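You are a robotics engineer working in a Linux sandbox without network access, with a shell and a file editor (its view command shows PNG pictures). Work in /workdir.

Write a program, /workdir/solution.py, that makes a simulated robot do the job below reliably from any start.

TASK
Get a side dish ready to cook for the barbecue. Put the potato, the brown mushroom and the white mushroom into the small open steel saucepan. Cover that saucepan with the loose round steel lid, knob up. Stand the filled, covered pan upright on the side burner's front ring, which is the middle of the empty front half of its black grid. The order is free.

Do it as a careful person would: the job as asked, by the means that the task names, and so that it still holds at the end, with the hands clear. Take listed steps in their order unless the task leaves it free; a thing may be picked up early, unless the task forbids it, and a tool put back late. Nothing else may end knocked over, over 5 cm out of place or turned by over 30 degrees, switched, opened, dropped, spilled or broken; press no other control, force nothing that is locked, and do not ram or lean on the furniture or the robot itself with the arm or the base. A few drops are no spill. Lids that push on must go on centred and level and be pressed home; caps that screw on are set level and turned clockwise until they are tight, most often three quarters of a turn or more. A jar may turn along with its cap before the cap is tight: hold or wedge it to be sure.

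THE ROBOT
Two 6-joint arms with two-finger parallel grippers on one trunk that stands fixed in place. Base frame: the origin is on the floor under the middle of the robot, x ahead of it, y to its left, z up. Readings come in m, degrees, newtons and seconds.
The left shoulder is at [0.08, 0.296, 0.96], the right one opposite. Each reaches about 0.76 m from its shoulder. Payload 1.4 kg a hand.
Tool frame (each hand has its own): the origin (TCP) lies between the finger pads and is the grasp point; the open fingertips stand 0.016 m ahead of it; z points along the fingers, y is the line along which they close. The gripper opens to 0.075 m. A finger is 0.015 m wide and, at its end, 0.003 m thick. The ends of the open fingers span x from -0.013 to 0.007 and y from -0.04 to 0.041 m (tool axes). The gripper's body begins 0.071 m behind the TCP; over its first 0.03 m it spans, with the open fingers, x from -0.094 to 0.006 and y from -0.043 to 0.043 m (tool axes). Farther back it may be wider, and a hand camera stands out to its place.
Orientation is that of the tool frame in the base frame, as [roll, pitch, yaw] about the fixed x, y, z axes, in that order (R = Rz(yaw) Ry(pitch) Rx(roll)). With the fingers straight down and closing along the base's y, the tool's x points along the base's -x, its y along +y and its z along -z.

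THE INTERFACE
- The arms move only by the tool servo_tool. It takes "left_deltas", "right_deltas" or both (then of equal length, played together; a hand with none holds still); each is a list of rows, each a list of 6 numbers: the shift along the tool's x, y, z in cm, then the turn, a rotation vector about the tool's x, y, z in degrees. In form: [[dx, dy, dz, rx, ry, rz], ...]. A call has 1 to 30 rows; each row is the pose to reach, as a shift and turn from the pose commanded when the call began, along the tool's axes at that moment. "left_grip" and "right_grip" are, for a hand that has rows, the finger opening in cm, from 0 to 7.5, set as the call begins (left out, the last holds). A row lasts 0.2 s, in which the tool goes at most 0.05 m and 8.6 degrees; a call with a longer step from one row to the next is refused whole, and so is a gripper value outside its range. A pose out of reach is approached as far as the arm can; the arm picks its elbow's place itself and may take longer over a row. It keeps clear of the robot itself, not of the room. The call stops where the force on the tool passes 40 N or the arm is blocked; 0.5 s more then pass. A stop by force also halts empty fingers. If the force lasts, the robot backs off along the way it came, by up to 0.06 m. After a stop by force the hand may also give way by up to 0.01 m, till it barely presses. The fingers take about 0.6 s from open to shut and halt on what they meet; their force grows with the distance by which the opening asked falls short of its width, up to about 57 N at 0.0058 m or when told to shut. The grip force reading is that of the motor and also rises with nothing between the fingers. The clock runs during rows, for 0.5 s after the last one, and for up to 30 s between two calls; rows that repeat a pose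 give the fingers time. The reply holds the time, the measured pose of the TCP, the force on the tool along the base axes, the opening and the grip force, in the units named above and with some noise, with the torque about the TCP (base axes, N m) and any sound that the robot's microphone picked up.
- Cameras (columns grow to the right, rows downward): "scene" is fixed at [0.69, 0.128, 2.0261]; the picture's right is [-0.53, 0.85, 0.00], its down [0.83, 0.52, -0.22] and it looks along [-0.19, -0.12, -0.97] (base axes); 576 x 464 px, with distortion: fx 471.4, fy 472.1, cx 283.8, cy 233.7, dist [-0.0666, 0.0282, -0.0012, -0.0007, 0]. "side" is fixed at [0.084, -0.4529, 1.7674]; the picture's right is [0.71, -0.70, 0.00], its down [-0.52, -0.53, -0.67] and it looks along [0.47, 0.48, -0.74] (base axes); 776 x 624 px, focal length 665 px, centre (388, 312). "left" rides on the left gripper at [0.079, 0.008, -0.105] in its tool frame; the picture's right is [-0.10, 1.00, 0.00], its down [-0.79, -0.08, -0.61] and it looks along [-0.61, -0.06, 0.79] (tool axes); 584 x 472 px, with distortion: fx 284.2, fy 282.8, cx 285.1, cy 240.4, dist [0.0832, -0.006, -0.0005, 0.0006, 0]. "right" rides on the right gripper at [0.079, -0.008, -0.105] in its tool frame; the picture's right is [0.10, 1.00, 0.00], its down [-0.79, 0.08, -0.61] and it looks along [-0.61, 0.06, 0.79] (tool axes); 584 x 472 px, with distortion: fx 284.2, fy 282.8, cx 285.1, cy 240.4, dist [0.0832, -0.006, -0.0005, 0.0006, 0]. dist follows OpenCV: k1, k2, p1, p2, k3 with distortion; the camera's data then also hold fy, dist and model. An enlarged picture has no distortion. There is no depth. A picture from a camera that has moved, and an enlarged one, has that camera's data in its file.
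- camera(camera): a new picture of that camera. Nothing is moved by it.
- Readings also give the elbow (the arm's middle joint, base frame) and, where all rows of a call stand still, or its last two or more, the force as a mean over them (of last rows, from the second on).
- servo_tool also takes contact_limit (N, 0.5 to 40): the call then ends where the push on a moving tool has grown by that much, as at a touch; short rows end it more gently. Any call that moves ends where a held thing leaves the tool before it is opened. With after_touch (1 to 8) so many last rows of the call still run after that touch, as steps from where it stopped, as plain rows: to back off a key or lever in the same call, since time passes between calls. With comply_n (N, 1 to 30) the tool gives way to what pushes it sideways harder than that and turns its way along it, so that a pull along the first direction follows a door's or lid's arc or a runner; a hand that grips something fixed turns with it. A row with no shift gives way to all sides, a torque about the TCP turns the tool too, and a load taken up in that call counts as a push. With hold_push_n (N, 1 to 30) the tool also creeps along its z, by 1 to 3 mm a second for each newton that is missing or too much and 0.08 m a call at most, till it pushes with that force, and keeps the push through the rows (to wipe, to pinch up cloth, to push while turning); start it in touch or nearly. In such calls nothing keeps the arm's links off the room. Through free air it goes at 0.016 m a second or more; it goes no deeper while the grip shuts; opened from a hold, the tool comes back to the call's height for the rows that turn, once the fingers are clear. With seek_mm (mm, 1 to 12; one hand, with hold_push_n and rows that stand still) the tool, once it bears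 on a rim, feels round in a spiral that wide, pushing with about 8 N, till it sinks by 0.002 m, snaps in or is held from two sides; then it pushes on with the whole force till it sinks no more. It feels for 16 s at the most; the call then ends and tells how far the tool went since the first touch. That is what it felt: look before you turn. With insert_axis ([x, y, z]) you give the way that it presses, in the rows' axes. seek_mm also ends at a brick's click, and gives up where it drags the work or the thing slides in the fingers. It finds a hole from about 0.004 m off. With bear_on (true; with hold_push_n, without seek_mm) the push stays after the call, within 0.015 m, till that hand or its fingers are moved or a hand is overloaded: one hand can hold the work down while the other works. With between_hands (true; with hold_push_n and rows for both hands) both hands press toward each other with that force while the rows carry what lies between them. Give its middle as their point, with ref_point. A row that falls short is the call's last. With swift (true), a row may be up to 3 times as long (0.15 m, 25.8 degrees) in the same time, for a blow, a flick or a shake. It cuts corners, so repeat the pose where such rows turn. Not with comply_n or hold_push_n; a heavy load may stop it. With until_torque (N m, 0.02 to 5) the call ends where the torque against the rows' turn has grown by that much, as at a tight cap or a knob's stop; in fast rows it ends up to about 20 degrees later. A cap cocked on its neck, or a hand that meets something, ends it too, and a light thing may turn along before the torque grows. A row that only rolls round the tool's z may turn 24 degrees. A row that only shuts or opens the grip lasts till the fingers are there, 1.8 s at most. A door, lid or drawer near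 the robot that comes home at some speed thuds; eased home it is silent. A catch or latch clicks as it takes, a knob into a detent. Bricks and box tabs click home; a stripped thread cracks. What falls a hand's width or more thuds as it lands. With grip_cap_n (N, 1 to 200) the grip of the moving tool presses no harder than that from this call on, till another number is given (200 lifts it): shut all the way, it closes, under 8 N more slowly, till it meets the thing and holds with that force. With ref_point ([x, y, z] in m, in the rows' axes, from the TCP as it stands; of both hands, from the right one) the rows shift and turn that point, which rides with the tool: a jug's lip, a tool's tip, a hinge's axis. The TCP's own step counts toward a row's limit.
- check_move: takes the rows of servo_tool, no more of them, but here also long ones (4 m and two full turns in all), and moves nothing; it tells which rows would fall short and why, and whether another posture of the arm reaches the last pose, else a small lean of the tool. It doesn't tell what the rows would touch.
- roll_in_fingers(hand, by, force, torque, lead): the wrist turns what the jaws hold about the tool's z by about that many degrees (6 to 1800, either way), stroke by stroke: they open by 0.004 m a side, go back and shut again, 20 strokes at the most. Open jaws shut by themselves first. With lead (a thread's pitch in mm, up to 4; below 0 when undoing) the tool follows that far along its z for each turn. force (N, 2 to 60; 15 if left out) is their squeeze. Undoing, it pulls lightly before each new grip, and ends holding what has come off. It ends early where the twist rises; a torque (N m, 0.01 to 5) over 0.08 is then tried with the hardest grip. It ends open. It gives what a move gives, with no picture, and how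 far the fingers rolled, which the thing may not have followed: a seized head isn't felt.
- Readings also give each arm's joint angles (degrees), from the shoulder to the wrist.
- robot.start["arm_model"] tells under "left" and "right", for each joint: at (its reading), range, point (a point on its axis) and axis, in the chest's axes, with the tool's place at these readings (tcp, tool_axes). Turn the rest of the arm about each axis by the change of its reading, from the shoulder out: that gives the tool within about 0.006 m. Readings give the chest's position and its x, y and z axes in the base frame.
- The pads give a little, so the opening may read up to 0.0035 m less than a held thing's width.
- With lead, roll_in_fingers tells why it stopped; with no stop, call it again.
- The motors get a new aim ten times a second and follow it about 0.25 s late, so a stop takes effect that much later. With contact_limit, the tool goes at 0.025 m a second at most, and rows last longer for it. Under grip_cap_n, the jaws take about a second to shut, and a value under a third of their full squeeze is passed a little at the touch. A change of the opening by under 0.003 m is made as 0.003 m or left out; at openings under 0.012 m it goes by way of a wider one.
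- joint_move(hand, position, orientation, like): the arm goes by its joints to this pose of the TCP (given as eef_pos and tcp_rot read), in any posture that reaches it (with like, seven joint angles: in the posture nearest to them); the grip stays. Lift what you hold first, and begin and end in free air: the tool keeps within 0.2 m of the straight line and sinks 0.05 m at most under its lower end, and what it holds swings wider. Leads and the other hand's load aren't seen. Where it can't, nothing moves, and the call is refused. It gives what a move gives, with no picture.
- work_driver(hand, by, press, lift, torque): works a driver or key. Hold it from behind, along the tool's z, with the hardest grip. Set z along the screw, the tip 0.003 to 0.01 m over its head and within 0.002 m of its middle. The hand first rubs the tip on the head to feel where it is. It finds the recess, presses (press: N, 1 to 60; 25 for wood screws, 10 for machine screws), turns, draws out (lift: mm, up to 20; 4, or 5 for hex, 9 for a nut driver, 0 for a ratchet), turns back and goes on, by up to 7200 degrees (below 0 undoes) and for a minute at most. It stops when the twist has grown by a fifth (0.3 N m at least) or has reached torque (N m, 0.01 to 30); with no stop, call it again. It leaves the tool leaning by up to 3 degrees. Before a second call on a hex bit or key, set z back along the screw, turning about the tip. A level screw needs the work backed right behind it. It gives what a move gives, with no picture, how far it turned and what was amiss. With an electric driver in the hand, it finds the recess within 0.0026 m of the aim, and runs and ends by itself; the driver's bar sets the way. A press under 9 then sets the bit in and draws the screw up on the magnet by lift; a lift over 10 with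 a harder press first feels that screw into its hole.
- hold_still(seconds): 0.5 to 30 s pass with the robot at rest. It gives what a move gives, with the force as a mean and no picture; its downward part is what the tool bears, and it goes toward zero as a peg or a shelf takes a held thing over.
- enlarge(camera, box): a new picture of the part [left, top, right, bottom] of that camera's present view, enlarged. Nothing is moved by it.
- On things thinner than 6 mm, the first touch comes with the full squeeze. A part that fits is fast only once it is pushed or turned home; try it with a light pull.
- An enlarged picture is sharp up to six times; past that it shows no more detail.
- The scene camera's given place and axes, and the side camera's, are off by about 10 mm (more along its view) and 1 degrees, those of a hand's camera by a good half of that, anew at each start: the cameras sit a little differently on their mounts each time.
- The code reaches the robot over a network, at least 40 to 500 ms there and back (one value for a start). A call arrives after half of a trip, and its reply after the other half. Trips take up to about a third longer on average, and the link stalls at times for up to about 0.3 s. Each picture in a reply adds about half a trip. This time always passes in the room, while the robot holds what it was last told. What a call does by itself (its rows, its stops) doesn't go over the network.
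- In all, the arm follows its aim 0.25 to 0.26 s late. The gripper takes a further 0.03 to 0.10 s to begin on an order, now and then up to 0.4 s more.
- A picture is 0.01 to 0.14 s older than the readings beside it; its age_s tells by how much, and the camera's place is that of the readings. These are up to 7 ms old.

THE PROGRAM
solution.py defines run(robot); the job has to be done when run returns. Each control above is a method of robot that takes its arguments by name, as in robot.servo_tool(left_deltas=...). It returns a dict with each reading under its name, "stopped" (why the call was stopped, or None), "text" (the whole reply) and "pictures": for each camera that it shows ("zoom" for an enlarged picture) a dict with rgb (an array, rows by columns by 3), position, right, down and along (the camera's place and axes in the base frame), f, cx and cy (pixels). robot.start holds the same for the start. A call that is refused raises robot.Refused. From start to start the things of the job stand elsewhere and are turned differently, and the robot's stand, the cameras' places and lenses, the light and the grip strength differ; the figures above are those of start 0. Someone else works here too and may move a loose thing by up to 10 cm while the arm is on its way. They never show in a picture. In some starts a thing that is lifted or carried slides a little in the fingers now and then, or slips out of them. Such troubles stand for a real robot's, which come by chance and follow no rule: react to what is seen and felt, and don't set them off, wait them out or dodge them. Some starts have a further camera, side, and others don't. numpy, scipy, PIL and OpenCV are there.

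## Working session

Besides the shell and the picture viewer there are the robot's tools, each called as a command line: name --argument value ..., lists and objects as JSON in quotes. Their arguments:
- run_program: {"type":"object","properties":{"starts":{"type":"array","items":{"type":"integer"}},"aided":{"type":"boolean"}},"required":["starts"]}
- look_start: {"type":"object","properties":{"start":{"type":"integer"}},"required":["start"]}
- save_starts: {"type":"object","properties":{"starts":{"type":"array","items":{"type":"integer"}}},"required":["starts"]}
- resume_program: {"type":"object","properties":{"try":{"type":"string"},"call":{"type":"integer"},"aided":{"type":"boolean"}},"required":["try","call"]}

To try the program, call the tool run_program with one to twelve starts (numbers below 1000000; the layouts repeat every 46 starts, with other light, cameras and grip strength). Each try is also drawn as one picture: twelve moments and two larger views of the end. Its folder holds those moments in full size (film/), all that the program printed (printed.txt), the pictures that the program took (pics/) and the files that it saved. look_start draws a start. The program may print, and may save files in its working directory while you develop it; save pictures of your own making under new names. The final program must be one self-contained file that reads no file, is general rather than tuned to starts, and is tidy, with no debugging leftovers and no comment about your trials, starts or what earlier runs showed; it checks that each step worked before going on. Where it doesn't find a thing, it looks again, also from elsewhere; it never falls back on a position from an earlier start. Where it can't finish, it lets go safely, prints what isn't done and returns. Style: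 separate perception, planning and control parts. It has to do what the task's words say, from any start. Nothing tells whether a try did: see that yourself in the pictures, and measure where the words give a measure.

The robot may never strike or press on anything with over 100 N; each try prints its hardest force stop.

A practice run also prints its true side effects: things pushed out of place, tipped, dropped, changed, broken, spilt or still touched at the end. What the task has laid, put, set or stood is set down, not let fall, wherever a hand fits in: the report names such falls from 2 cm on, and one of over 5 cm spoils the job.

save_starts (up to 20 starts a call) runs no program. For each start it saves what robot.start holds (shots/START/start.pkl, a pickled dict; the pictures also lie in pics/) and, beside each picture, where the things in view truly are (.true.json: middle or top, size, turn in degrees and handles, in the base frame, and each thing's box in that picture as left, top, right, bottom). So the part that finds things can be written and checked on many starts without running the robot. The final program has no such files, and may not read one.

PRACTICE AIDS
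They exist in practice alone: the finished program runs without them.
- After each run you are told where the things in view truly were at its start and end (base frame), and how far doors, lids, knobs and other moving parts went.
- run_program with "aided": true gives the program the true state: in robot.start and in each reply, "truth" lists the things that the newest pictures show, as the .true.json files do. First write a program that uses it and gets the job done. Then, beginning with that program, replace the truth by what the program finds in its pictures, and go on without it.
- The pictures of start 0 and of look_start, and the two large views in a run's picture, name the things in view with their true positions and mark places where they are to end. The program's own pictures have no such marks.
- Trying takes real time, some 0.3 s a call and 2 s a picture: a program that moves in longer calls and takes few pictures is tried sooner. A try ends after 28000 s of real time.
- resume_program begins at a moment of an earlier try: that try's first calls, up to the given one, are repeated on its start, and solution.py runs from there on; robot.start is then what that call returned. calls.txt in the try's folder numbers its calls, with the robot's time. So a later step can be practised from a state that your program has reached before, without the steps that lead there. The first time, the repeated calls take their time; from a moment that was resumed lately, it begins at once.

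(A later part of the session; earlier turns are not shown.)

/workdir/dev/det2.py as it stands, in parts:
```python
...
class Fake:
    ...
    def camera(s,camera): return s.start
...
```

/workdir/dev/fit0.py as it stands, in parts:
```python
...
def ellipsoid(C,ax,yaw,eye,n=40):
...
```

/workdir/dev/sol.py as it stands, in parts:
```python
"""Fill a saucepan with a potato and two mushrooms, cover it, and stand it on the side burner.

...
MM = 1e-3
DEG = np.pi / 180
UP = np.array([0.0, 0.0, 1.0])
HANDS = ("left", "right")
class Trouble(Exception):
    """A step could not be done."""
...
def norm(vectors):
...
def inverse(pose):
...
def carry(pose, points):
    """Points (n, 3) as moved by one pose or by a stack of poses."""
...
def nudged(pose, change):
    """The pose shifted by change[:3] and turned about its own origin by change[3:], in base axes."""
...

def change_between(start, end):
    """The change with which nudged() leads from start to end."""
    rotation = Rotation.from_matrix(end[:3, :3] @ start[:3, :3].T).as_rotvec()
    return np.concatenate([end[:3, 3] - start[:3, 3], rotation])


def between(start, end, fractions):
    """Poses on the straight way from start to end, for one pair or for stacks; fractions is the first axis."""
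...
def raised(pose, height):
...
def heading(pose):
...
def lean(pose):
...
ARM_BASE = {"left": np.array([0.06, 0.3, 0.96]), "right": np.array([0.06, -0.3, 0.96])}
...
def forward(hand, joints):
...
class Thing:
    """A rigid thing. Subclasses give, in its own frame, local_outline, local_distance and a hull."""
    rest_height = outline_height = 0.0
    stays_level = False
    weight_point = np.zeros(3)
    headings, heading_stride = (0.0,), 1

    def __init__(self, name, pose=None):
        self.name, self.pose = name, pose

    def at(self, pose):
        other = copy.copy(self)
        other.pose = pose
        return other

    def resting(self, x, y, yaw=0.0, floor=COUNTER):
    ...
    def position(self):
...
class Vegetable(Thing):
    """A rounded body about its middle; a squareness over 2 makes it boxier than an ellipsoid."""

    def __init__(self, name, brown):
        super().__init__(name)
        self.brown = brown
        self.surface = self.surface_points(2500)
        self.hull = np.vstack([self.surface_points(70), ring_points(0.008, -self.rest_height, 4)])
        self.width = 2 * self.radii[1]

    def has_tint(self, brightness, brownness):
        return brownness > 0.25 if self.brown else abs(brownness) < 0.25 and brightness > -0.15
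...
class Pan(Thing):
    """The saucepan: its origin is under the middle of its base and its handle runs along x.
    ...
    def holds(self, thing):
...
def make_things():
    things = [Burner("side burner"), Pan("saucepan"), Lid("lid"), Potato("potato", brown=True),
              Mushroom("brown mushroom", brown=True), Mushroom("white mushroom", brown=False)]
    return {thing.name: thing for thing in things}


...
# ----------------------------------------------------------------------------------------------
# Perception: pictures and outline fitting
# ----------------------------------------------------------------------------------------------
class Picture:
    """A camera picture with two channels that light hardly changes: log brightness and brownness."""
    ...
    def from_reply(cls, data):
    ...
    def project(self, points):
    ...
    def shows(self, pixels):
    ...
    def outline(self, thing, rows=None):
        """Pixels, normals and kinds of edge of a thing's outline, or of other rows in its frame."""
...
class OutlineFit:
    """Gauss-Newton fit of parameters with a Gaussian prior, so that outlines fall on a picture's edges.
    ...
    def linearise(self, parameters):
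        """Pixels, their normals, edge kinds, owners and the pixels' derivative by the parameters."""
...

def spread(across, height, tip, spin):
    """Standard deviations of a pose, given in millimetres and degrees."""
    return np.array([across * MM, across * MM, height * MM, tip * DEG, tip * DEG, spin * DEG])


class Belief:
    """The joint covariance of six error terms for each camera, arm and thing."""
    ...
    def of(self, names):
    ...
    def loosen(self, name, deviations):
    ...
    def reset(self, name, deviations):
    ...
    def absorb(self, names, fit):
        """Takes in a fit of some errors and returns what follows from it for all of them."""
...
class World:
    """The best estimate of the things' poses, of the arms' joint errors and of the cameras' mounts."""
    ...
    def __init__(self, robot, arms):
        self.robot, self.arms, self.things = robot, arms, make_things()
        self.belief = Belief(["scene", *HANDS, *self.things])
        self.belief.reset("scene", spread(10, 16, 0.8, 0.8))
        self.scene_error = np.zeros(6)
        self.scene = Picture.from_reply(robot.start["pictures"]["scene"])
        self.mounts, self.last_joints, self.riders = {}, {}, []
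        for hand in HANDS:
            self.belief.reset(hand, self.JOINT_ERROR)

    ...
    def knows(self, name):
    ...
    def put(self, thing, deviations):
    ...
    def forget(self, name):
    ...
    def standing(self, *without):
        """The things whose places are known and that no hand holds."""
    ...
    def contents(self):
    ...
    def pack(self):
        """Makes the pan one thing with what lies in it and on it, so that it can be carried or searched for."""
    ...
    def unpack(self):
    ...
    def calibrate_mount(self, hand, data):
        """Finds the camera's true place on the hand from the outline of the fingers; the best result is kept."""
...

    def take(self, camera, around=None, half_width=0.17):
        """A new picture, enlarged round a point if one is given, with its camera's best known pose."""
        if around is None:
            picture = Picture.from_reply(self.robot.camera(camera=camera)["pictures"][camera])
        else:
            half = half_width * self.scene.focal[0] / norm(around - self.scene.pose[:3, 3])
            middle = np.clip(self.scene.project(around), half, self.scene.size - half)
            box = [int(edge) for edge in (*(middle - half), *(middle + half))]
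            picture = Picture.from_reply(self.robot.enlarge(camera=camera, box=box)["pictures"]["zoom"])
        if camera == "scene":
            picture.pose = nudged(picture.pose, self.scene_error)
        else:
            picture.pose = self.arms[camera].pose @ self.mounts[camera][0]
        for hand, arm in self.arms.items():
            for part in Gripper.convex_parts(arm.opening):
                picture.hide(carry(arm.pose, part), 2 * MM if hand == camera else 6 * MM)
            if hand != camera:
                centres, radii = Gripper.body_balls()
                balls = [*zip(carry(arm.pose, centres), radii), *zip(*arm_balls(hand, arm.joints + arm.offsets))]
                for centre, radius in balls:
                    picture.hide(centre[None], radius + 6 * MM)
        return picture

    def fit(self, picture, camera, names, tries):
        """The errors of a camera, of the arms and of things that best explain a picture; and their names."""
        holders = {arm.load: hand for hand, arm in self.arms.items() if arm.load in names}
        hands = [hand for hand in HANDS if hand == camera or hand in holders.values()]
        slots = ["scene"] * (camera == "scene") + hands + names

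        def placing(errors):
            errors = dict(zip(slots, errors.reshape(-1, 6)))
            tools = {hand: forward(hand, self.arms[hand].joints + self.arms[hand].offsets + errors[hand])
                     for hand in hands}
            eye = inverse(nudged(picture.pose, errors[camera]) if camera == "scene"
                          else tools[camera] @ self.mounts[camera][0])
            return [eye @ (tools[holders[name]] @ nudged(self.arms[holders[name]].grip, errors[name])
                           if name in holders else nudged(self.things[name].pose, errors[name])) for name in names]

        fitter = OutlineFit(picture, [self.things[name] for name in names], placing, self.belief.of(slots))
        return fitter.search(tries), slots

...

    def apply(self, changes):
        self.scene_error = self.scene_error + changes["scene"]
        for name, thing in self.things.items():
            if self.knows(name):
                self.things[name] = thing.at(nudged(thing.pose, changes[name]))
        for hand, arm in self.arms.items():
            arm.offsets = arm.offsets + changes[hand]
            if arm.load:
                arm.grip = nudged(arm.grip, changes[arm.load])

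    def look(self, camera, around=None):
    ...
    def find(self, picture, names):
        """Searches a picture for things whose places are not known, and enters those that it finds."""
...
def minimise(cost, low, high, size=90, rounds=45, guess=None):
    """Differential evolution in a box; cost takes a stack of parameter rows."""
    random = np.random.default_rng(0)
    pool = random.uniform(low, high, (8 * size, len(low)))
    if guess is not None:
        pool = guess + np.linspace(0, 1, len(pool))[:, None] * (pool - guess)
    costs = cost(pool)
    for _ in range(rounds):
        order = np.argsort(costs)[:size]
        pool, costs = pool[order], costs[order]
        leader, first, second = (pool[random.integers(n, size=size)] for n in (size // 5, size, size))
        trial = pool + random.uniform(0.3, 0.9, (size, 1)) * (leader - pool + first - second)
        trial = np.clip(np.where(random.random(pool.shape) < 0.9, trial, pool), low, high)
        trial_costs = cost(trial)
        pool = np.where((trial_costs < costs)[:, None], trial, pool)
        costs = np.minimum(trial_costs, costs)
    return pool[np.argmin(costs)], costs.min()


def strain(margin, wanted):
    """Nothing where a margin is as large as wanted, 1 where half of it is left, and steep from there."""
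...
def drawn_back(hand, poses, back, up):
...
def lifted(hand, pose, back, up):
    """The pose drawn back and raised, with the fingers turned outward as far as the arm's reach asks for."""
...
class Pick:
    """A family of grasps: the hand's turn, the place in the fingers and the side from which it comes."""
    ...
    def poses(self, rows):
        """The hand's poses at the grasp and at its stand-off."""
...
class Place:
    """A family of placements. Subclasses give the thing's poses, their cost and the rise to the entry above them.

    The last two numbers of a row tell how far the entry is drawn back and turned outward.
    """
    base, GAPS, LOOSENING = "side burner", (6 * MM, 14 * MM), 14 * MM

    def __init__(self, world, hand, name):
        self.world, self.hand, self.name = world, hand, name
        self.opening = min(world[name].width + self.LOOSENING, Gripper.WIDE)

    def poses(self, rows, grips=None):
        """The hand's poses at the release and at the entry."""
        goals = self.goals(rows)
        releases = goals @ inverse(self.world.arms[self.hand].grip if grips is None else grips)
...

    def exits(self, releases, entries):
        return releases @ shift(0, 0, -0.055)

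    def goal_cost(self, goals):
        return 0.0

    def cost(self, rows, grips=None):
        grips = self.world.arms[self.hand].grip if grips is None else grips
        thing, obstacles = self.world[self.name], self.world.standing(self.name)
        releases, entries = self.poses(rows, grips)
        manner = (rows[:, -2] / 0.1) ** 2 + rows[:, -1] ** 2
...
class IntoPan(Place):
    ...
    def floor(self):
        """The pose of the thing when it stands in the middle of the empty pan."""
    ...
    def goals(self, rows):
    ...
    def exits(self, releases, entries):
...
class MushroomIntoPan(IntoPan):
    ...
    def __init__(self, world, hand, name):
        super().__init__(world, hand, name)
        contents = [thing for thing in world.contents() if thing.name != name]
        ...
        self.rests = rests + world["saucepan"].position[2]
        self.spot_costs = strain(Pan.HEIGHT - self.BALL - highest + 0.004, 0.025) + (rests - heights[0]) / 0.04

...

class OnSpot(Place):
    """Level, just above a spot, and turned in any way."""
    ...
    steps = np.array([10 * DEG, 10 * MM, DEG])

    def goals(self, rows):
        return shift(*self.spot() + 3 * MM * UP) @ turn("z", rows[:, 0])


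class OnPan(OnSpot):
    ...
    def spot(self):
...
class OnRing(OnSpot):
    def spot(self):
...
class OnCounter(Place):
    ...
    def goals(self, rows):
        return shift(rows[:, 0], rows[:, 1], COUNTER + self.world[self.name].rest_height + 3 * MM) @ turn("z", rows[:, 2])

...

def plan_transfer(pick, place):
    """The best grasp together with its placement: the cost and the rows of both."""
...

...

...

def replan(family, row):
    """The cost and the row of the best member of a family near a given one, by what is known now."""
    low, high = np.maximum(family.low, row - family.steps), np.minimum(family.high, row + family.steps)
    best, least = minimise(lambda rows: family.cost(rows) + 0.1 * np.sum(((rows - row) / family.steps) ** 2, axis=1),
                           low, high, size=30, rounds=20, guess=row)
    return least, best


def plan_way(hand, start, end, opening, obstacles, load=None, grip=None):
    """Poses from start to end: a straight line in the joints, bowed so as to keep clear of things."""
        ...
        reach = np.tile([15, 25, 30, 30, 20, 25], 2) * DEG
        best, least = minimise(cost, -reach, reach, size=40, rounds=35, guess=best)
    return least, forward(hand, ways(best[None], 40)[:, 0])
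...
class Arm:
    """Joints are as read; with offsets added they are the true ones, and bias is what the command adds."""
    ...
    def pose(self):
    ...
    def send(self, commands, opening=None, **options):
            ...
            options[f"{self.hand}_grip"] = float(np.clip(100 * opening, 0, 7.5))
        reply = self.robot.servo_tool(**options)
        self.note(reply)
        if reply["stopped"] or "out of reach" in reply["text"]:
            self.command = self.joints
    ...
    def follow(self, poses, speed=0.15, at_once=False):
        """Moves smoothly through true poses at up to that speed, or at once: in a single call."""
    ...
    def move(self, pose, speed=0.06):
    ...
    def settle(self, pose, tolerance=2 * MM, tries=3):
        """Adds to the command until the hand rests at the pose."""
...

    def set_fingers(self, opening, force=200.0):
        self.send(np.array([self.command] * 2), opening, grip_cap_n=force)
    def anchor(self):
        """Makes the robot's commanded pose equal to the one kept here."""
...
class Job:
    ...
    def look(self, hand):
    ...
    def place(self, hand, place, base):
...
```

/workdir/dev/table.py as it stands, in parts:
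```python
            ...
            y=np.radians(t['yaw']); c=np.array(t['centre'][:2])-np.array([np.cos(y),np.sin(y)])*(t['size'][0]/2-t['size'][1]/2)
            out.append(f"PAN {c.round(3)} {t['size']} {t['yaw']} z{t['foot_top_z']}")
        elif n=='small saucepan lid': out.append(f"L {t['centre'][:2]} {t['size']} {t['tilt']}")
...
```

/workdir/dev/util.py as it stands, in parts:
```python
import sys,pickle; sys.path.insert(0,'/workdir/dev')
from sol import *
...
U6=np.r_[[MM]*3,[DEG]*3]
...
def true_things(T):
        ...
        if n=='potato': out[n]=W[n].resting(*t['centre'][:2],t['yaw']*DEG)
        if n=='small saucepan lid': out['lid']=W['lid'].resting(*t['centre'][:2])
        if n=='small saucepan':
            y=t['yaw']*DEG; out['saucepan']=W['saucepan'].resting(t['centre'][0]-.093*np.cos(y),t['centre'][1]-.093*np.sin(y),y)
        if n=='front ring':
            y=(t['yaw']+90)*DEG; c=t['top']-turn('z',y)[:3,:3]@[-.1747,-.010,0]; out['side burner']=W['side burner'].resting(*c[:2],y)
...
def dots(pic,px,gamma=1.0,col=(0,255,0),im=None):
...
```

```bash
cd /workdir; python3 - <<'E'
import re
p='src/d_world.py'; s=open(p).read()
s=s.replace('''        self.scene_error = np.zeros(6)
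''','')
s=s.replace('''        if camera == "scene":
            picture.pose = nudged(picture.pose, self.scene_error)
        else:
            picture.pose = self.arms[camera].pose @ self.mounts[camera][0]
''','''        picture.pose = self.eye(camera)
''')
s=s.replace('''    def take(self, camera''','''    def eye(self, camera):
        return self.scene.pose if camera == "scene" else self.arms[camera].pose @ self.mounts[camera][0]

    def take(self, camera''')
a=s.index('    def fit(self, picture'); b=s.index('    def apply(self')
s=s[:a]+'''    def fit(self, picture, camera, names, screens):
        """The errors of a camera, of the arms and of things that best explain a picture; and their names."""
        holders = {arm.load: hand for hand, arm in self.arms.items() if arm.load in names}
        hands = [hand for hand in HANDS if hand == camera or hand in holders.values()]
        slots = ["scene"] * (camera == "scene") + hands + names

        def placing(errors):
            errors = dict(zip(slots, errors.reshape(-1, 6)))
            tools = {hand: forward(hand, self.arms[hand].joints + self.arms[hand].offsets + errors[hand])
                     for hand in hands}
            eye = inverse(nudged(picture.pose, errors[camera]) if camera == "scene"
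                          else tools[camera] @ self.mounts[camera][0])
            return [eye @ (tools[holders[name]] @ nudged(self.arms[holders[name]].grip, errors[name])
                           if name in holders else nudged(self.things[name].pose, errors[name])) for name in names]

        things, screens = [self.things[name] for name in names], [self[name] for name in screens]
        return OutlineFit(picture, things, placing, self.belief.of(slots), screens).search(), slots

    def match(self, picture, camera, names, least_support, screens=()):
        """Returns the things that a picture should show but does not; if there are none, the fit is taken in."""
        fit, slots = self.fit(picture, camera, names, screens)
        absent = [name for name, seen, support in zip(names, fit.seen, fit.support)
                  if seen >= self.LEAST_SEEN and support < least_support]
        if not absent:
            self.apply(self.belief.absorb(slots, fit))
            picture.pose = self.eye(camera)
        return absent

    def correct(self, picture, camera):
        """Corrects the estimates by a picture; returns the things that are not even near their places."""
        for hand, arm in self.arms.items():
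            travel = np.abs(arm.joints - self.last_joints.get(hand, 0)).max()
            self.last_joints[hand] = arm.joints
            self.belief.loosen(hand, self.JOINT_PLAY * np.clip(travel / (15 * DEG), 0.4 * (hand == camera), 1.3))
            if arm.load:
                self.belief.loosen(arm.load, spread(1, 1, 1.5, 1.5))
        names = [name for name in self.things if self.knows(name) and picture.shows(picture.outline(self[name])[0]).any()
                 and (camera == "scene" or name != "side burner")]
        for name in names:
            self.belief.loosen(name, spread(0.5, 0, 0, 0.2))
        doubtful = []
        while names and (absent := self.match(picture, camera, names, self.LEAST_SUPPORT)):
            names, doubtful = [name for name in names if name not in absent], doubtful + absent
        for name in doubtful:
            self.belief.loosen(name, spread(10, 3, 3, 10))
        return [name for name in doubtful if self.match(picture, camera, [name], self.FOUND_SUPPORT, names)]

'''+s[b:]
s=s.replace('''        self.scene_error = self.scene_error + changes["scene"]
''','''        self.scene.pose = nudged(self.scene.pose, changes["scene"])
''')
open(p,'w').write(s)

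p='src/e_planning.py'; s=open(p).read()
a=s.index('def plan_transfer'); b=s.index('def replan')
s=s[:a]+'''class Transfer:
    """A family of grasps, each together with the placement that follows it."""

    def __init__(self, world, hand, name, place_kind):
        self.pick, self.place = pick, place = Pick(world, hand, name), place_kind(world, hand, name)
        self.low, self.high, self.steps = np.r_[pick.low, place.low], np.r_[pick.high, place.high], np.r_[pick.steps, place.steps]

    def split(self, rows):
        return np.split(rows, [len(Pick.low)], axis=-1)

    def cost(self, rows):
        pick_rows, place_rows = self.split(rows)
        grips = inverse(self.pick.poses(pick_rows)[0]) @ self.pick.world[self.pick.name].pose
        return self.pick.cost(pick_rows) + self.place.cost(place_rows, grips)


def plan(family):
    """The cost and the row of the best member of a family."""
    return minimise(family.cost, family.low, family.high, rounds=7 * len(family.low))


'''+s[b:]
s=s.replace("    return pool[np.argmin(costs)], costs.min()","    return costs.min(), pool[np.argmin(costs)]")
s=s.replace('''    best, least = minimise(lambda rows: family.cost(rows) + 0.1 * np.sum(((rows - row) / family.steps) ** 2, axis=1),
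                           low, high, size=30, rounds=20, guess=row)
    return least, best
''','''    return minimise(lambda rows: family.cost(rows) + 0.1 * np.sum(((rows - row) / family.steps) ** 2, axis=1),
                    low, high, size=30, rounds=20, guess=row)
''')
s=s.replace("best, least = minimise(cost, -reach","least, best = minimise(cost, -reach")
s=s.replace('''    def goal_cost(self, goals):
        return 0.0
''','''    def goal_cost(self, goals):
        return 0.0

    def rest_level(self, goals):
        """The height at which the thing comes to rest."""
        return goals[..., 2, 3] - self.HOVER
''')
s=s.replace('''    base, GAPS, LOOSENING = "side burner", (6 * MM, 14 * MM), 14 * MM
''','''    base, GAPS, LOOSENING, HOVER = "side burner", (6 * MM, 14 * MM), 14 * MM, 3 * MM
''')
s=s.replace("self.spot() + 3 * MM * UP","self.spot() + self.HOVER * UP").replace("self.world[self.name].rest_height + 3 * MM)","self.world[self.name].rest_height + self.HOVER)")
s=s.replace('''    def exits(self, releases, entries):
        return entries
''','''    def exits(self, releases, entries):
        return entries

    def rest_level(self, goals):
        return self.floor()[2, 3]
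''')
a=s.index('''    def goal_cost(self, goals):
        offsets = (goals - self.floor())'''); b=s.index('class OnSpot')
s=s[:a]+'''    def look_up(self, table, goals):
        offsets = goals - self.floor()
        spots = (np.arctan2(offsets[..., 1, 3], offsets[..., 0, 3]) + np.pi) / (2 * np.pi) * len(table) - 0.5
        return np.interp(spots, np.arange(len(table)), table, period=len(table))

    def rest_level(self, goals):
        return self.look_up(self.rests, goals)

    def goal_cost(self, goals):
        radius, fall = norm((goals - self.floor())[:, :2, 3]), goals[:, 2, 3] - self.rest_level(goals)
        return (self.look_up(self.spot_costs, goals) + ((radius - self.ROUND) / 0.007) ** 2 + (fall / 0.009) ** 2
                + (lean(goals) / (50 * DEG)) ** 2)


'''+s[b:]
s=s.replace("self.spot_costs = strain(Pan.HEIGHT - self.BALL - highest + 0.004, 0.025) + (rests - heights[0]) / 0.04",
 "self.spot_costs = 3 * strain(Pan.HEIGHT - self.BALL - highest + 0.004, 0.025) + (rests - heights[0]) / 0.02")
open(p,'w').write(s)
E
cat > src/g_job.py <<'E'


class Worker:
    """One hand at work: it takes things up and sets them down, guided by the cameras."""
    LOOKOUT = np.array([0, -20, 90, 82, 0, 0]) * DEG
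    WORST_COST = 120

    def __init__(self, world, hand):
        self.world, self.hand, self.arm = world, hand, world.arms[hand]
        self.way_out = None

    def wake(self):
        """Brings the hand up to its lookout and calibrates its camera."""
        arm, world = self.arm, self.world
        world.calibrate_mount(self.hand, world.robot.start["pictures"][self.hand])
        if arm.pose[2, 3] < 0.97:
            arm.move(drawn_back(self.hand, arm.pose, 0.02, 0.985 - arm.pose[2, 3]), 0.12)
        self.park()
        arm.anchor()
        world.calibrate_mount(self.hand, world.robot.camera(camera=self.hand)["pictures"][self.hand])

    def way(self, start, end):
        arm, world = self.arm, self.world
        load = world.things.get(arm.load)
        return plan_way(self.hand, start, end, round(arm.opening, 2), world.standing(), load, arm.grip)[1]

    def park(self, swing=0.0):
        self.arm.bias, self.way_out = np.zeros(6), None
        self.arm.follow(self.way(self.arm.pose, forward(self.hand, self.LOOKOUT + [swing, 0, 0, 0, 0, 0])), 0.2)

    def watch(self, name):
        if name in self.world.look(self.hand):
            raise Trouble(f"the {name} is not where it was")

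    def revise(self, family, row):
        cost, row = replan(family, row)
        if cost > self.WORST_COST:
            raise Trouble("the planned move is no longer possible")
        return row

    def go(self, pose, speed=0.05):
        self.arm.move(pose, speed)
        self.arm.settle(pose)

    def take_up(self, transfer, row):
        """Grips the thing and returns the row of its placement."""
        arm, name = self.arm, transfer.pick.name

        def stage(fraction):
            grasp, stand_off = transfer.pick.poses(transfer.split(row)[0][None])
            return between(stand_off[0], grasp[0], [fraction])[0]

        arm.set_fingers(transfer.pick.opening)
        way = self.way(arm.pose, stage(0))
        arm.follow(way[:max(np.argmax(norm(way[:, :3, 3] - way[-1, :3, 3]) < 0.08), 2)])
        self.watch(name)
        row = self.revise(transfer, row)
        arm.follow(self.way(arm.pose, stage(0)), 0.1)
        self.watch(name)
        row = self.revise(transfer, row)
        self.way_out = stage(0)
        for fraction in (0, 0.55, 1):
            self.go(stage(fraction))
            self.watch(name)
        arm.settle(stage(1))
        self.grip(name)
        return transfer.split(row)[1]

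    def grip(self, name):
        arm, world = self.arm, self.world
        arm.set_fingers(0, world[name].squeeze)
        if not 0.7 < arm.opening / world[name].width < 1.25:
            raise Trouble(f"the fingers did not close on the {name}")
        if name == "saucepan":
            world.pack()
        arm.grip, arm.load = inverse(arm.pose) @ world[name].pose, name
        world.belief.reset(name, spread(3, 3, 3, 3))
        world.look(self.hand)

    def carry_to(self, place, row):
        """Lifts the thing and takes it to the entry of its place; a heavy one without a halt."""
        arm, thing = self.arm, self.world[self.arm.load]
        row = min(replan(place, row), plan(place), key=lambda option: option[0])[1]
        heavy = thing.weight > 5
        clear = lifted(self.hand, arm.pose, 0.005, 0.065 if heavy else 0.035)
        way = np.vstack([between(arm.pose, clear, np.linspace(0, 0.9, 8)), self.way(clear, place.poses(row[None])[1][0])])
        arm.weight, arm.weight_point = thing.weight, carry(arm.grip, thing.weight_point[None])[0]
        self.way_out = None
        arm.follow(way, 0.1, at_once=heavy)
        return row

    def set_down(self, place, row):
        arm, world, name = self.arm, self.world, self.arm.load

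        def stage(fraction):
            release, entry = place.poses(row[None])
            return between(entry[0], release[0], [fraction])[0]

        for fraction in (0, 0.5, 0.85):
            self.watch(place.base)
            if place.base in world.look("scene", world[name].position):
                raise Trouble(f"the {place.base} is not where it was")
            row = self.revise(place, row)
            self.way_out = stage(0)
            self.go(stage(fraction))
        self.watch(place.base)
        goal, way_out = stage(1), place.exits(stage(1), stage(0))
        if place.rest_level(world[name].pose) < (goal @ arm.grip)[2, 3] - 4 * MM:
            self.go(goal, 0.03)
        else:
            arm.weight = 0.0
            arm.move(raised(goal, -6 * MM), 0.02)
        self.let_go(place.opening, place.rest_level(world[name].pose))
        arm.move(way_out)

    def let_go(self, opening, level):
        """Opens the fingers; the thing is expected at that level under them."""
        arm, world = self.arm, self.world
        thing = world[arm.load]
        arm.load, arm.weight = None, 0.0
        world.put(thing.resting(*thing.position[:2], heading(thing.pose), level - thing.rest_height), thing.unrest)
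        world.unpack()
        arm.set_fingers(opening)

    def recover(self):
        arm = self.arm
        arm.anchor()
        if arm.load:
            raise RuntimeError("holding")
        arm.set_fingers(max(arm.opening, 0.06))
        if self.way_out is not None:
            arm.move(self.way_out)
        self.park()


# ----------------------------------------------------------------------------------------------
# The job
# ----------------------------------------------------------------------------------------------

class Job:
    MOST_STEPS = 12

    def __init__(self, robot):
        self.world = World(robot, {hand: Arm(robot, hand) for hand in HANDS})
        self.workers = {hand: Worker(self.world, hand) for hand in HANDS}

    def survey(self):
        world = self.world
        for thing in world.standing("side burner"):
            world.belief.loosen(thing.name, spread(2, 0, 0, 2))
        picture = world.take("scene")
        inside = world.contents() if world.knows("saucepan") else []
        missing = world.correct(picture, "scene")
        if "saucepan" in missing:
            world.pack()
        for name in missing:
            world.forget(name)
        unknown = [name for name in world.things if not world.knows(name) and name not in [r.name for r in world.riders]]
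        if unknown:
            world.find(picture, unknown)
            world.correct(picture, "scene")
        if world.knows("saucepan"):
            world.unpack()
        for thing in inside:
            if not world.knows(thing.name):
                world.put(thing, thing.unrest)
        if not all(world.knows(name) for name in world.things):
            raise RuntimeError("not found")
        world.look("scene", world["saucepan"].position)
        if unknown:
            for hand in HANDS:
                world.look(hand)

    def open_steps(self):
        """The things of which one has to be moved next, each with the kind of its place."""
        world, pan = self.world, self.world["saucepan"]
        if not pan.holds(world["potato"]):
            return [("potato", PotatoIntoPan)]
        outside = [name for name in ("white mushroom", "brown mushroom") if not pan.holds(world[name])]
        if outside:
            return [(name, MushroomIntoPan) for name in outside]
        if norm(world["lid"].position - pan.position - Pan.HEIGHT * UP) > 8 * MM:
            return [("lid", OnPan)]
        if norm(pan.position - world["side burner"].ring) > 20 * MM:
            return [("saucepan", OnRing)]
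        return []

    def best_transfer(self, steps):
        options = []
        for (name, place_kind), hand in itertools.product(steps, HANDS):
            if norm(self.world[name].position - ARM_BASE[hand]) < 0.8:
                transfer = Transfer(self.world, hand, name, place_kind)
                options.append((*plan(transfer), transfer))
        return min(options, key=lambda option: option[0])

    def run(self):
        for worker in self.workers.values():
            worker.wake()
        for _ in range(self.MOST_STEPS):
            self.survey()
            steps = self.open_steps()
            if not steps:
                return
            cost, row, transfer = self.best_transfer(steps)
            worker = self.workers[transfer.pick.hand]
            try:
                row = worker.take_up(transfer, row)
                worker.set_down(transfer.place, worker.carry_to(transfer.place, row))
                worker.park()
            except Trouble as trouble:
                print(trouble)
                worker.recover()


def run(robot):
    Job(robot).run()
E
python3 - <<'E'
p='/workdir/src/b_shapes.py'; s=open(p).read()
s=s.replace('''    headings, heading_stride = (0.0,), 1
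''','''    headings, heading_stride = (0.0,), 1
    unrest = spread(4, 1, 1, 3)
''')
s=s.replace('''    """A rounded body about its middle; a squareness over 2 makes it boxier than an ellipsoid."""
''','''    """A rounded body about its middle; a squareness over 2 makes it boxier than an ellipsoid."""
    unrest = spread(8, 4, 10, 12)
''')
open(p,'w').write(s)
p='/workdir/src/d_world.py'; s=open(p).read()
sp='''def spread(across, height, tip, spin):
    """Standard deviations of a pose, given in millimetres and degrees."""
    return np.array([across * MM, across * MM, height * MM, tip * DEG, tip * DEG, spin * DEG])


'''
s=s.replace(sp,''); open(p,'w').write(s)
p='/workdir/src/a_geometry.py'; s=open(p).read()
s=s.replace('def change_between',sp+'def change_between'); open(p,'w').write(s)
E
cat > dev/wrap.py <<'E'
"""Logging wrapper for development runs: details go to dbg.txt, fit overlays to look_NNN.jpg."""
import sys,pickle,traceback,time; sys.path.insert(0,'/workdir/dev')
import sol
from util import *
DBG=[None]
def dbg(*a):
    if DBG[0] is None: DBG[0]=open('dbg.txt','w')
    print(len(SPY[0].log)-1,*a,file=DBG[0],flush=True)
def say(*a): dbg(*a); print(len(SPY[0].log)-1,*a)
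class Spy:
    def __init__(s,robot): s.r=robot; s.start=robot.start; s.Refused=robot.Refused; s.log=[('start',{},robot.start)]; s.truth={}; s.last=dict(robot.start); s.keep(robot.start)
    def keep(s,o):
        if o.get('truth'): s.truth=o['truth']
    def __getattr__(s,name):
        def call(**k):
            o=getattr(s.r,name)(**k); s.log.append((name,k,o)); s.last.update(o); s.keep(o)
            if o.get('stopped'): say('STOP',o['stopped'][:110])
            if name=='servo_tool' and 'out of reach' in o['text']: say('REACH',o['text'][o['text'].find('out of reach')-20:][:150])
            for key in o:
                if 'sound' in key or 'heard' in key: say('SOUND',key,o[key])
            return o
        return call
SPY=[None]; LAST=[None]; STATES={}
_search=sol.OutlineFit.search
def search(self,*a,**k):
    r=_search(self,*a,**k); LAST[0]=(self,r); return r
sol.OutlineFit.search=search
def overlay(f,r):
    im=(255*(f.picture.rgb[...,::-1]/255.)**.8).astype(np.uint8).copy(); im[f.picture.hidden>0]=(im[f.picture.hidden>0]*.7+[50,0,0]).astype(np.uint8)
    im=dots(f.picture,f.linearise(f.mean)[0],col=(0,0,255),im=im)
    return dots(f.picture,f.linearise(r.parameters)[0],im=im)
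def patch(cls,name):
    def deco(f):
        old=getattr(cls,name); setattr(cls,name,lambda *a,**k:f(old,*a,**k))
    return deco
SH={'side burner':'G','saucepan':'S','lid':'L','potato':'P','brown mushroom':'B','white mushroom':'W'}
ints=lambda v:','.join('%d'%x for x in np.round(v))
COUNT={}
@patch(sol.World,'match')
def _(old,self,picture,camera,names,*a,**k):
    ref=lambda:self.arms[camera].pose if camera!='scene' else self.eye(camera)
    before={n:inverse(ref())@self[n].pose for n in names}; R=ref()[:3,:3]
    out=old(self,picture,camera,names,*a,**k); f,r=LAST[0]; n=len(SPY[0].log)-1; COUNT[n]=COUNT.get(n,-1)+1
    im=overlay(f,r); cv2.imwrite('look_%03d%s.jpg'%(n,' abcdefghijklmnop'[COUNT[n]].strip()),im if camera=='scene' else im[::-1,::-1])
    dbg('  look',camera[0],' '.join('%s%d/%d(%s)'%(SH[m],s*100,c,ints(R@((inverse(ref())@self[m].pose)[:3,3]-before[m][:3,3])/MM)) for m,s,c in zip(names,r.support,r.seen) if c>5),'ABSENT %s'%out if out else '')
    return out
@patch(sol.World,'take')
def _(old,self,*a,**k):
    p=old(self,*a,**k); STATES[len(SPY[0].log)-1]=freeze(self); return p
def freeze(W):
    return dict(things={n:t.pose for n,t in W.things.items()},riders=[(r.name,r.pose) for r in W.riders],cov=W.belief.covariance.copy(),scene=W.scene.pose,mounts=dict(W.mounts),last=dict(W.last_joints),
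                arms={h:{k:v for k,v in vars(a).items() if k!='robot'} for h,a in W.arms.items()})
def thaw(W,S):
    for n,p in S['things'].items(): W.things[n]=W.things[n].at(p)
    W.riders=[W.things[n].at(p) for n,p in S['riders']]; W.things['saucepan'].lid=next((r for r in W.riders if r.name=='lid'),None)
    W.belief.covariance=S['cov'].copy(); W.scene.pose=S['scene']; W.mounts=dict(S['mounts']); W.last_joints=dict(S['last'])
    for h,a in W.arms.items(): vars(a).update(S['arms'][h])
def truth_line(W):
    T=SPY[0].truth; out=[]
    if not T: return ''
    pan=[t for t in T if t['name']=='small saucepan']
    if not pan: return ''
    y=pan[0]['yaw']*DEG; c=np.array(pan[0]['centre'])-.093*np.array([np.cos(y),np.sin(y),0]); c[2]=pan[0]['foot_top_z'][0]
    for t in T:
        if t['name'] in('potato','mushroom','small saucepan lid'): out.append('%s %s top%d t%d'%({'potato':'P','mushroom':'M'}.get(t['name'],'L'),ints((t['centre']-c)/MM),round((t['foot_top_z'][1]-c[2])/MM),t['tilt']))
        if t['name']=='front ring': out.append('ring %s'%ints((t['top']-c)/MM))
    return 'pan %s y%d | '%(ints(c/MM),pan[0]['yaw'])+' | '.join(out)
@patch(sol.Job,'survey')
def _(old,self):
    old(self); W=self.world; pan=W['saucepan']
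    dbg('SURVEY est  pan %s y%d | '%(ints(pan.position/MM),heading(pan.pose)/DEG)+' | '.join('%s %s'%(SH[n],ints((W[n].position-pan.position)/MM)) for n in W.things if n not in('saucepan','side burner') and W.knows(n)),'| ring',ints((W['side burner'].ring-pan.position)/MM))
    dbg('SURVEY true',truth_line(W))
@patch(sol.Job,'best_transfer')
def _(old,self,*a):
    cost,row,t=out=old(self,*a); say('PLAN',t.pick.hand[0],SH[t.pick.name],type(t.place).__name__,'%.0f'%cost); dbg('  row',ints(row[:3]/DEG),ints(row[3:5]/MM),row[5:].round(3)); return out
@patch(sol,'replan')
def _(old,f,row):
    out=old(f,row); dbg('  replan %.1f'%out[0]); return out
@patch(sol,'plan_way')
def _(old,*a,**k):
    out=old(*a,**k); dbg('  way %.1f'%out[0]); return out
@patch(sol.Arm,'set_fingers')
def _(old,self,*a,**k):
    old(self,*a,**k); dbg('  fingers',a,'->',self.opening)
@patch(sol.Arm,'settle')
def _(old,self,pose,*a,**k):
    e0=change_between(self.pose,pose); old(self,pose,*a,**k); dbg('  settle',ints(e0/U6),'->',ints(change_between(self.pose,pose)/U6))
def guarded(robot,body):
    SPY[0]=spy=Spy(robot); t0=time.process_time()
    try: body(spy)
    except Exception: traceback.print_exc(file=sys.stdout)
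    finally:
        print('cpu',round(time.process_time()-t0),'clock',spy.last['clock'],'calls',len(spy.log)); pickle.dump(spy.log,open('log.pkl','wb')); pickle.dump(STATES,open('states.pkl','wb'))
def snap(spy,name,cam,point,half=.16):
    pic=Picture.from_reply(spy.start['pictures'][cam]); u=pic.project(np.array([point]))[0]; h=half*pic.focal[0]/norm(point-pic.pose[:3,3])
    box=[int(max(0,u[0]-h)),int(max(0,u[1]-h)),int(min(pic.size[0],u[0]+h)),int(min(pic.size[1],u[1]+h))]
    cv2.imwrite('snap_%03d_%s.jpg'%(len(spy.log),name),spy.enlarge(camera=cam,box=box)['pictures']['zoom']['rgb'][...,::-1])
E
cat > solution.py <<'E'
import sys; sys.path.insert(0,'/workdir/dev')
from wrap import *
def run(robot): guarded(robot,sol.run)
E
python3 dev/build.py; python3 -c "
import sys; sys.path.insert(0,'dev'); import wrap"; python3 --version
```

```text
Python 3.13.15
```

run_program --starts '[0,2]' --aided true

```text
start 0: the program ran to its end; ended at 433 s after 215 calls; force stops 0; side effects: none; picture: runs/012_start0/film.png
truly, at the start (base frame, m): mushroom middle [0.488, 0.047, 0.942], turned -45.0 degrees; small saucepan middle [0.441, -0.084, 0.986], turned -167.0 degrees; mushroom middle [0.566, 0.065, 0.942], turned -45.0 degrees; potato middle [0.557, -0.204, 0.946], turned -45.0 degrees; small saucepan lid middle [0.663, -0.38, 0.939], turned -9.0 degrees; front ring top [0.528, 0.297, 0.948], turned -77.0 degrees; side burner igniter button middle [0.355, 0.283, 0.828], slid to -0.0 (shut 0.0, open 0.005); rear ring knob middle [0.355, 0.219, 0.766], turned to 0.0 degrees (shut 0.0, open 180.0); front ring knob middle [0.327, 0.34, 0.761], turned to 0.0 degrees (shut 0.0, open 180.0); side burner drip tray middle [0.533, 0.309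, 0.65], slid to 0.0 (shut 0.0, open 0.36); pan support middle [0.696, 0.346, 0.911], turned -77.0 degrees
truly, at the end (base frame, m): mushroom middle [0.538, 0.337, 0.972], turned 46.0 degrees; small saucepan middle [0.441, 0.275, 1.014], turned -165.0 degrees; mushroom middle [0.492, 0.291, 0.972], turned -44.0 degrees; potato middle [0.55, 0.286, 0.978], turned 51.0 degrees; small saucepan lid middle [0.529, 0.3, 1.054], turned 14.0 degrees; front ring top [0.528, 0.297, 0.948], turned -77.0 degrees; front ring knob middle [0.327, 0.34, 0.761], turned to 0.0 degrees (shut 0.0, open 180.0); rear ring knob middle [0.355, 0.219, 0.766], turned to 0.0 degrees (shut 0.0, open 180.0)
truly, parts that move: side burner igniter button slides from 0 (shut) to 5 (open) mm: -0 at the start, -0 to -0 on the way, -0 at the end; rear ring knob turns from 0 (shut) to 180 (open) degrees: 0 at the start, 0 to 0 on the way, 0 at the end; front ring knob turns from 0 (shut) to 180 (open) degrees: 0 at the start, 0 to 0 on the way, 0 at the end; side burner drip tray slides from 0 (shut) to 360 (open) mm: 0 at the start, 0 to 0 on the way, 0 at the end
12 PLAN r P PotatoIntoPan 2
53 PLAN r B MushroomIntoPan 2
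96 PLAN l W MushroomIntoPan 7
136 PLAN r L OnPan 0
178 PLAN l S OnRing 0
cpu 174 clock 432.1 calls 216

start 2: the program ran to its end; ended at 119 s after 45 calls; force stops 0; side effects: potato is still touched; picture: runs/012_start2/film.png
truly, at the start (base frame, m): mushroom middle [0.488, 0.118, 0.942], turned -45.0 degrees; small saucepan middle [0.441, -0.013, 0.986], turned -167.0 degrees; mushroom middle [0.566, 0.136, 0.942], turned -45.0 degrees; potato middle [0.557, -0.134, 0.946], turned -45.0 degrees; small saucepan lid middle [0.667, -0.237, 0.939], turned -138.0 degrees; front ring top [0.528, 0.368, 0.948], turned -77.0 degrees; side burner igniter button middle [0.355, 0.353, 0.828], slid to -0.0 (shut 0.0, open 0.005); rear ring knob middle [0.355, 0.289, 0.766], turned to 0.0 degrees (shut 0.0, open 180.0); front ring knob middle [0.327, 0.41, 0.761], turned to 0.0 degrees (shut 0.0, open 180.0); side burner drip tray middle [0.533, 0.379, 0.65], slid to 0.0 (shut 0.0, open 0.36); pan support middle [0.696, 0.417, 0.911], turned -77.0 degrees
truly, at the end (base frame, m): mushroom middle [0.488, 0.118, 0.942], turned -45.0 degrees; small saucepan middle [0.444, -0.014, 0.986], turned -165.0 degrees; mushroom middle [0.566, 0.136, 0.942], turned -45.0 degrees; potato middle [0.555, 0.014, 0.969], turned -44.0 degrees; small saucepan lid middle [0.667, -0.237, 0.939], turned -138.0 degrees; front ring top [0.528, 0.368, 0.948], turned -77.0 degrees; rear ring knob middle [0.355, 0.289, 0.766], turned to 0.0 degrees (shut 0.0, open 180.0); side burner igniter button middle [0.355, 0.353, 0.828], slid to -0.0 (shut 0.0, open 0.005); pan support middle [0.696, 0.417, 0.911], turned -77.0 degrees
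truly, parts that move: side burner igniter button slides from 0 (shut) to 5 (open) mm: -0 at the start, -0 to -0 on the way, -0 at the end; rear ring knob turns from 0 (shut) to 180 (open) degrees: 0 at the start, 0 to 0 on the way, 0 at the end; front ring knob turns from 0 (shut) to 180 (open) degrees: 0 at the start, 0 to 0 on the way, 0 at the end; side burner drip tray slides from 0 (shut) to 360 (open) mm: 0 at the start, 0 to 0 on the way, 0 at the end
12 PLAN l P PotatoIntoPan 3
the saucepan is not where it was
Traceback (most recent call last):
  File "/workdir/dev/sol.py", line 1631, in run
    worker.set_down(transfer.place, worker.carry_to(transfer.place, row))
    ~~~~~~~~~~~~~~~^^^^^^^^^^^^^^^^^^^^^^^^^^^^^^^^^^^^^^^^^^^^^^^^^^^^^^
  File "/workdir/dev/sol.py", line 1529, in set_down
    self.watch(place.base)
    ~~~~~~~~~~^^^^^^^^^^^^
  File "/workdir/dev/sol.py", line 1456, in watch
    raise Trouble(f"the {name} is not where it was")
sol.Trouble: the saucepan is not where it was

During handling of the above exception, another exception occurred:

Traceback (most recent call last):
  File "/workdir/dev/wrap.py", line 90, in guarded
    try: body(spy)
         ~~~~^^^^^
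  File "/workdir/dev/sol.py", line 1639, in run
    Job(robot).run()
    ~~~~~~~~~~~~~~^^
  File "/workdir/dev/sol.py", line 1635, in run
    worker.recover()
    ~~~~~~~~~~~~~~^^
  File "/workdir/dev/sol.py", line 1552, in recover
    raise RuntimeError("holding")
RuntimeError: holding
cpu 50 clock 118.7 calls 46
```

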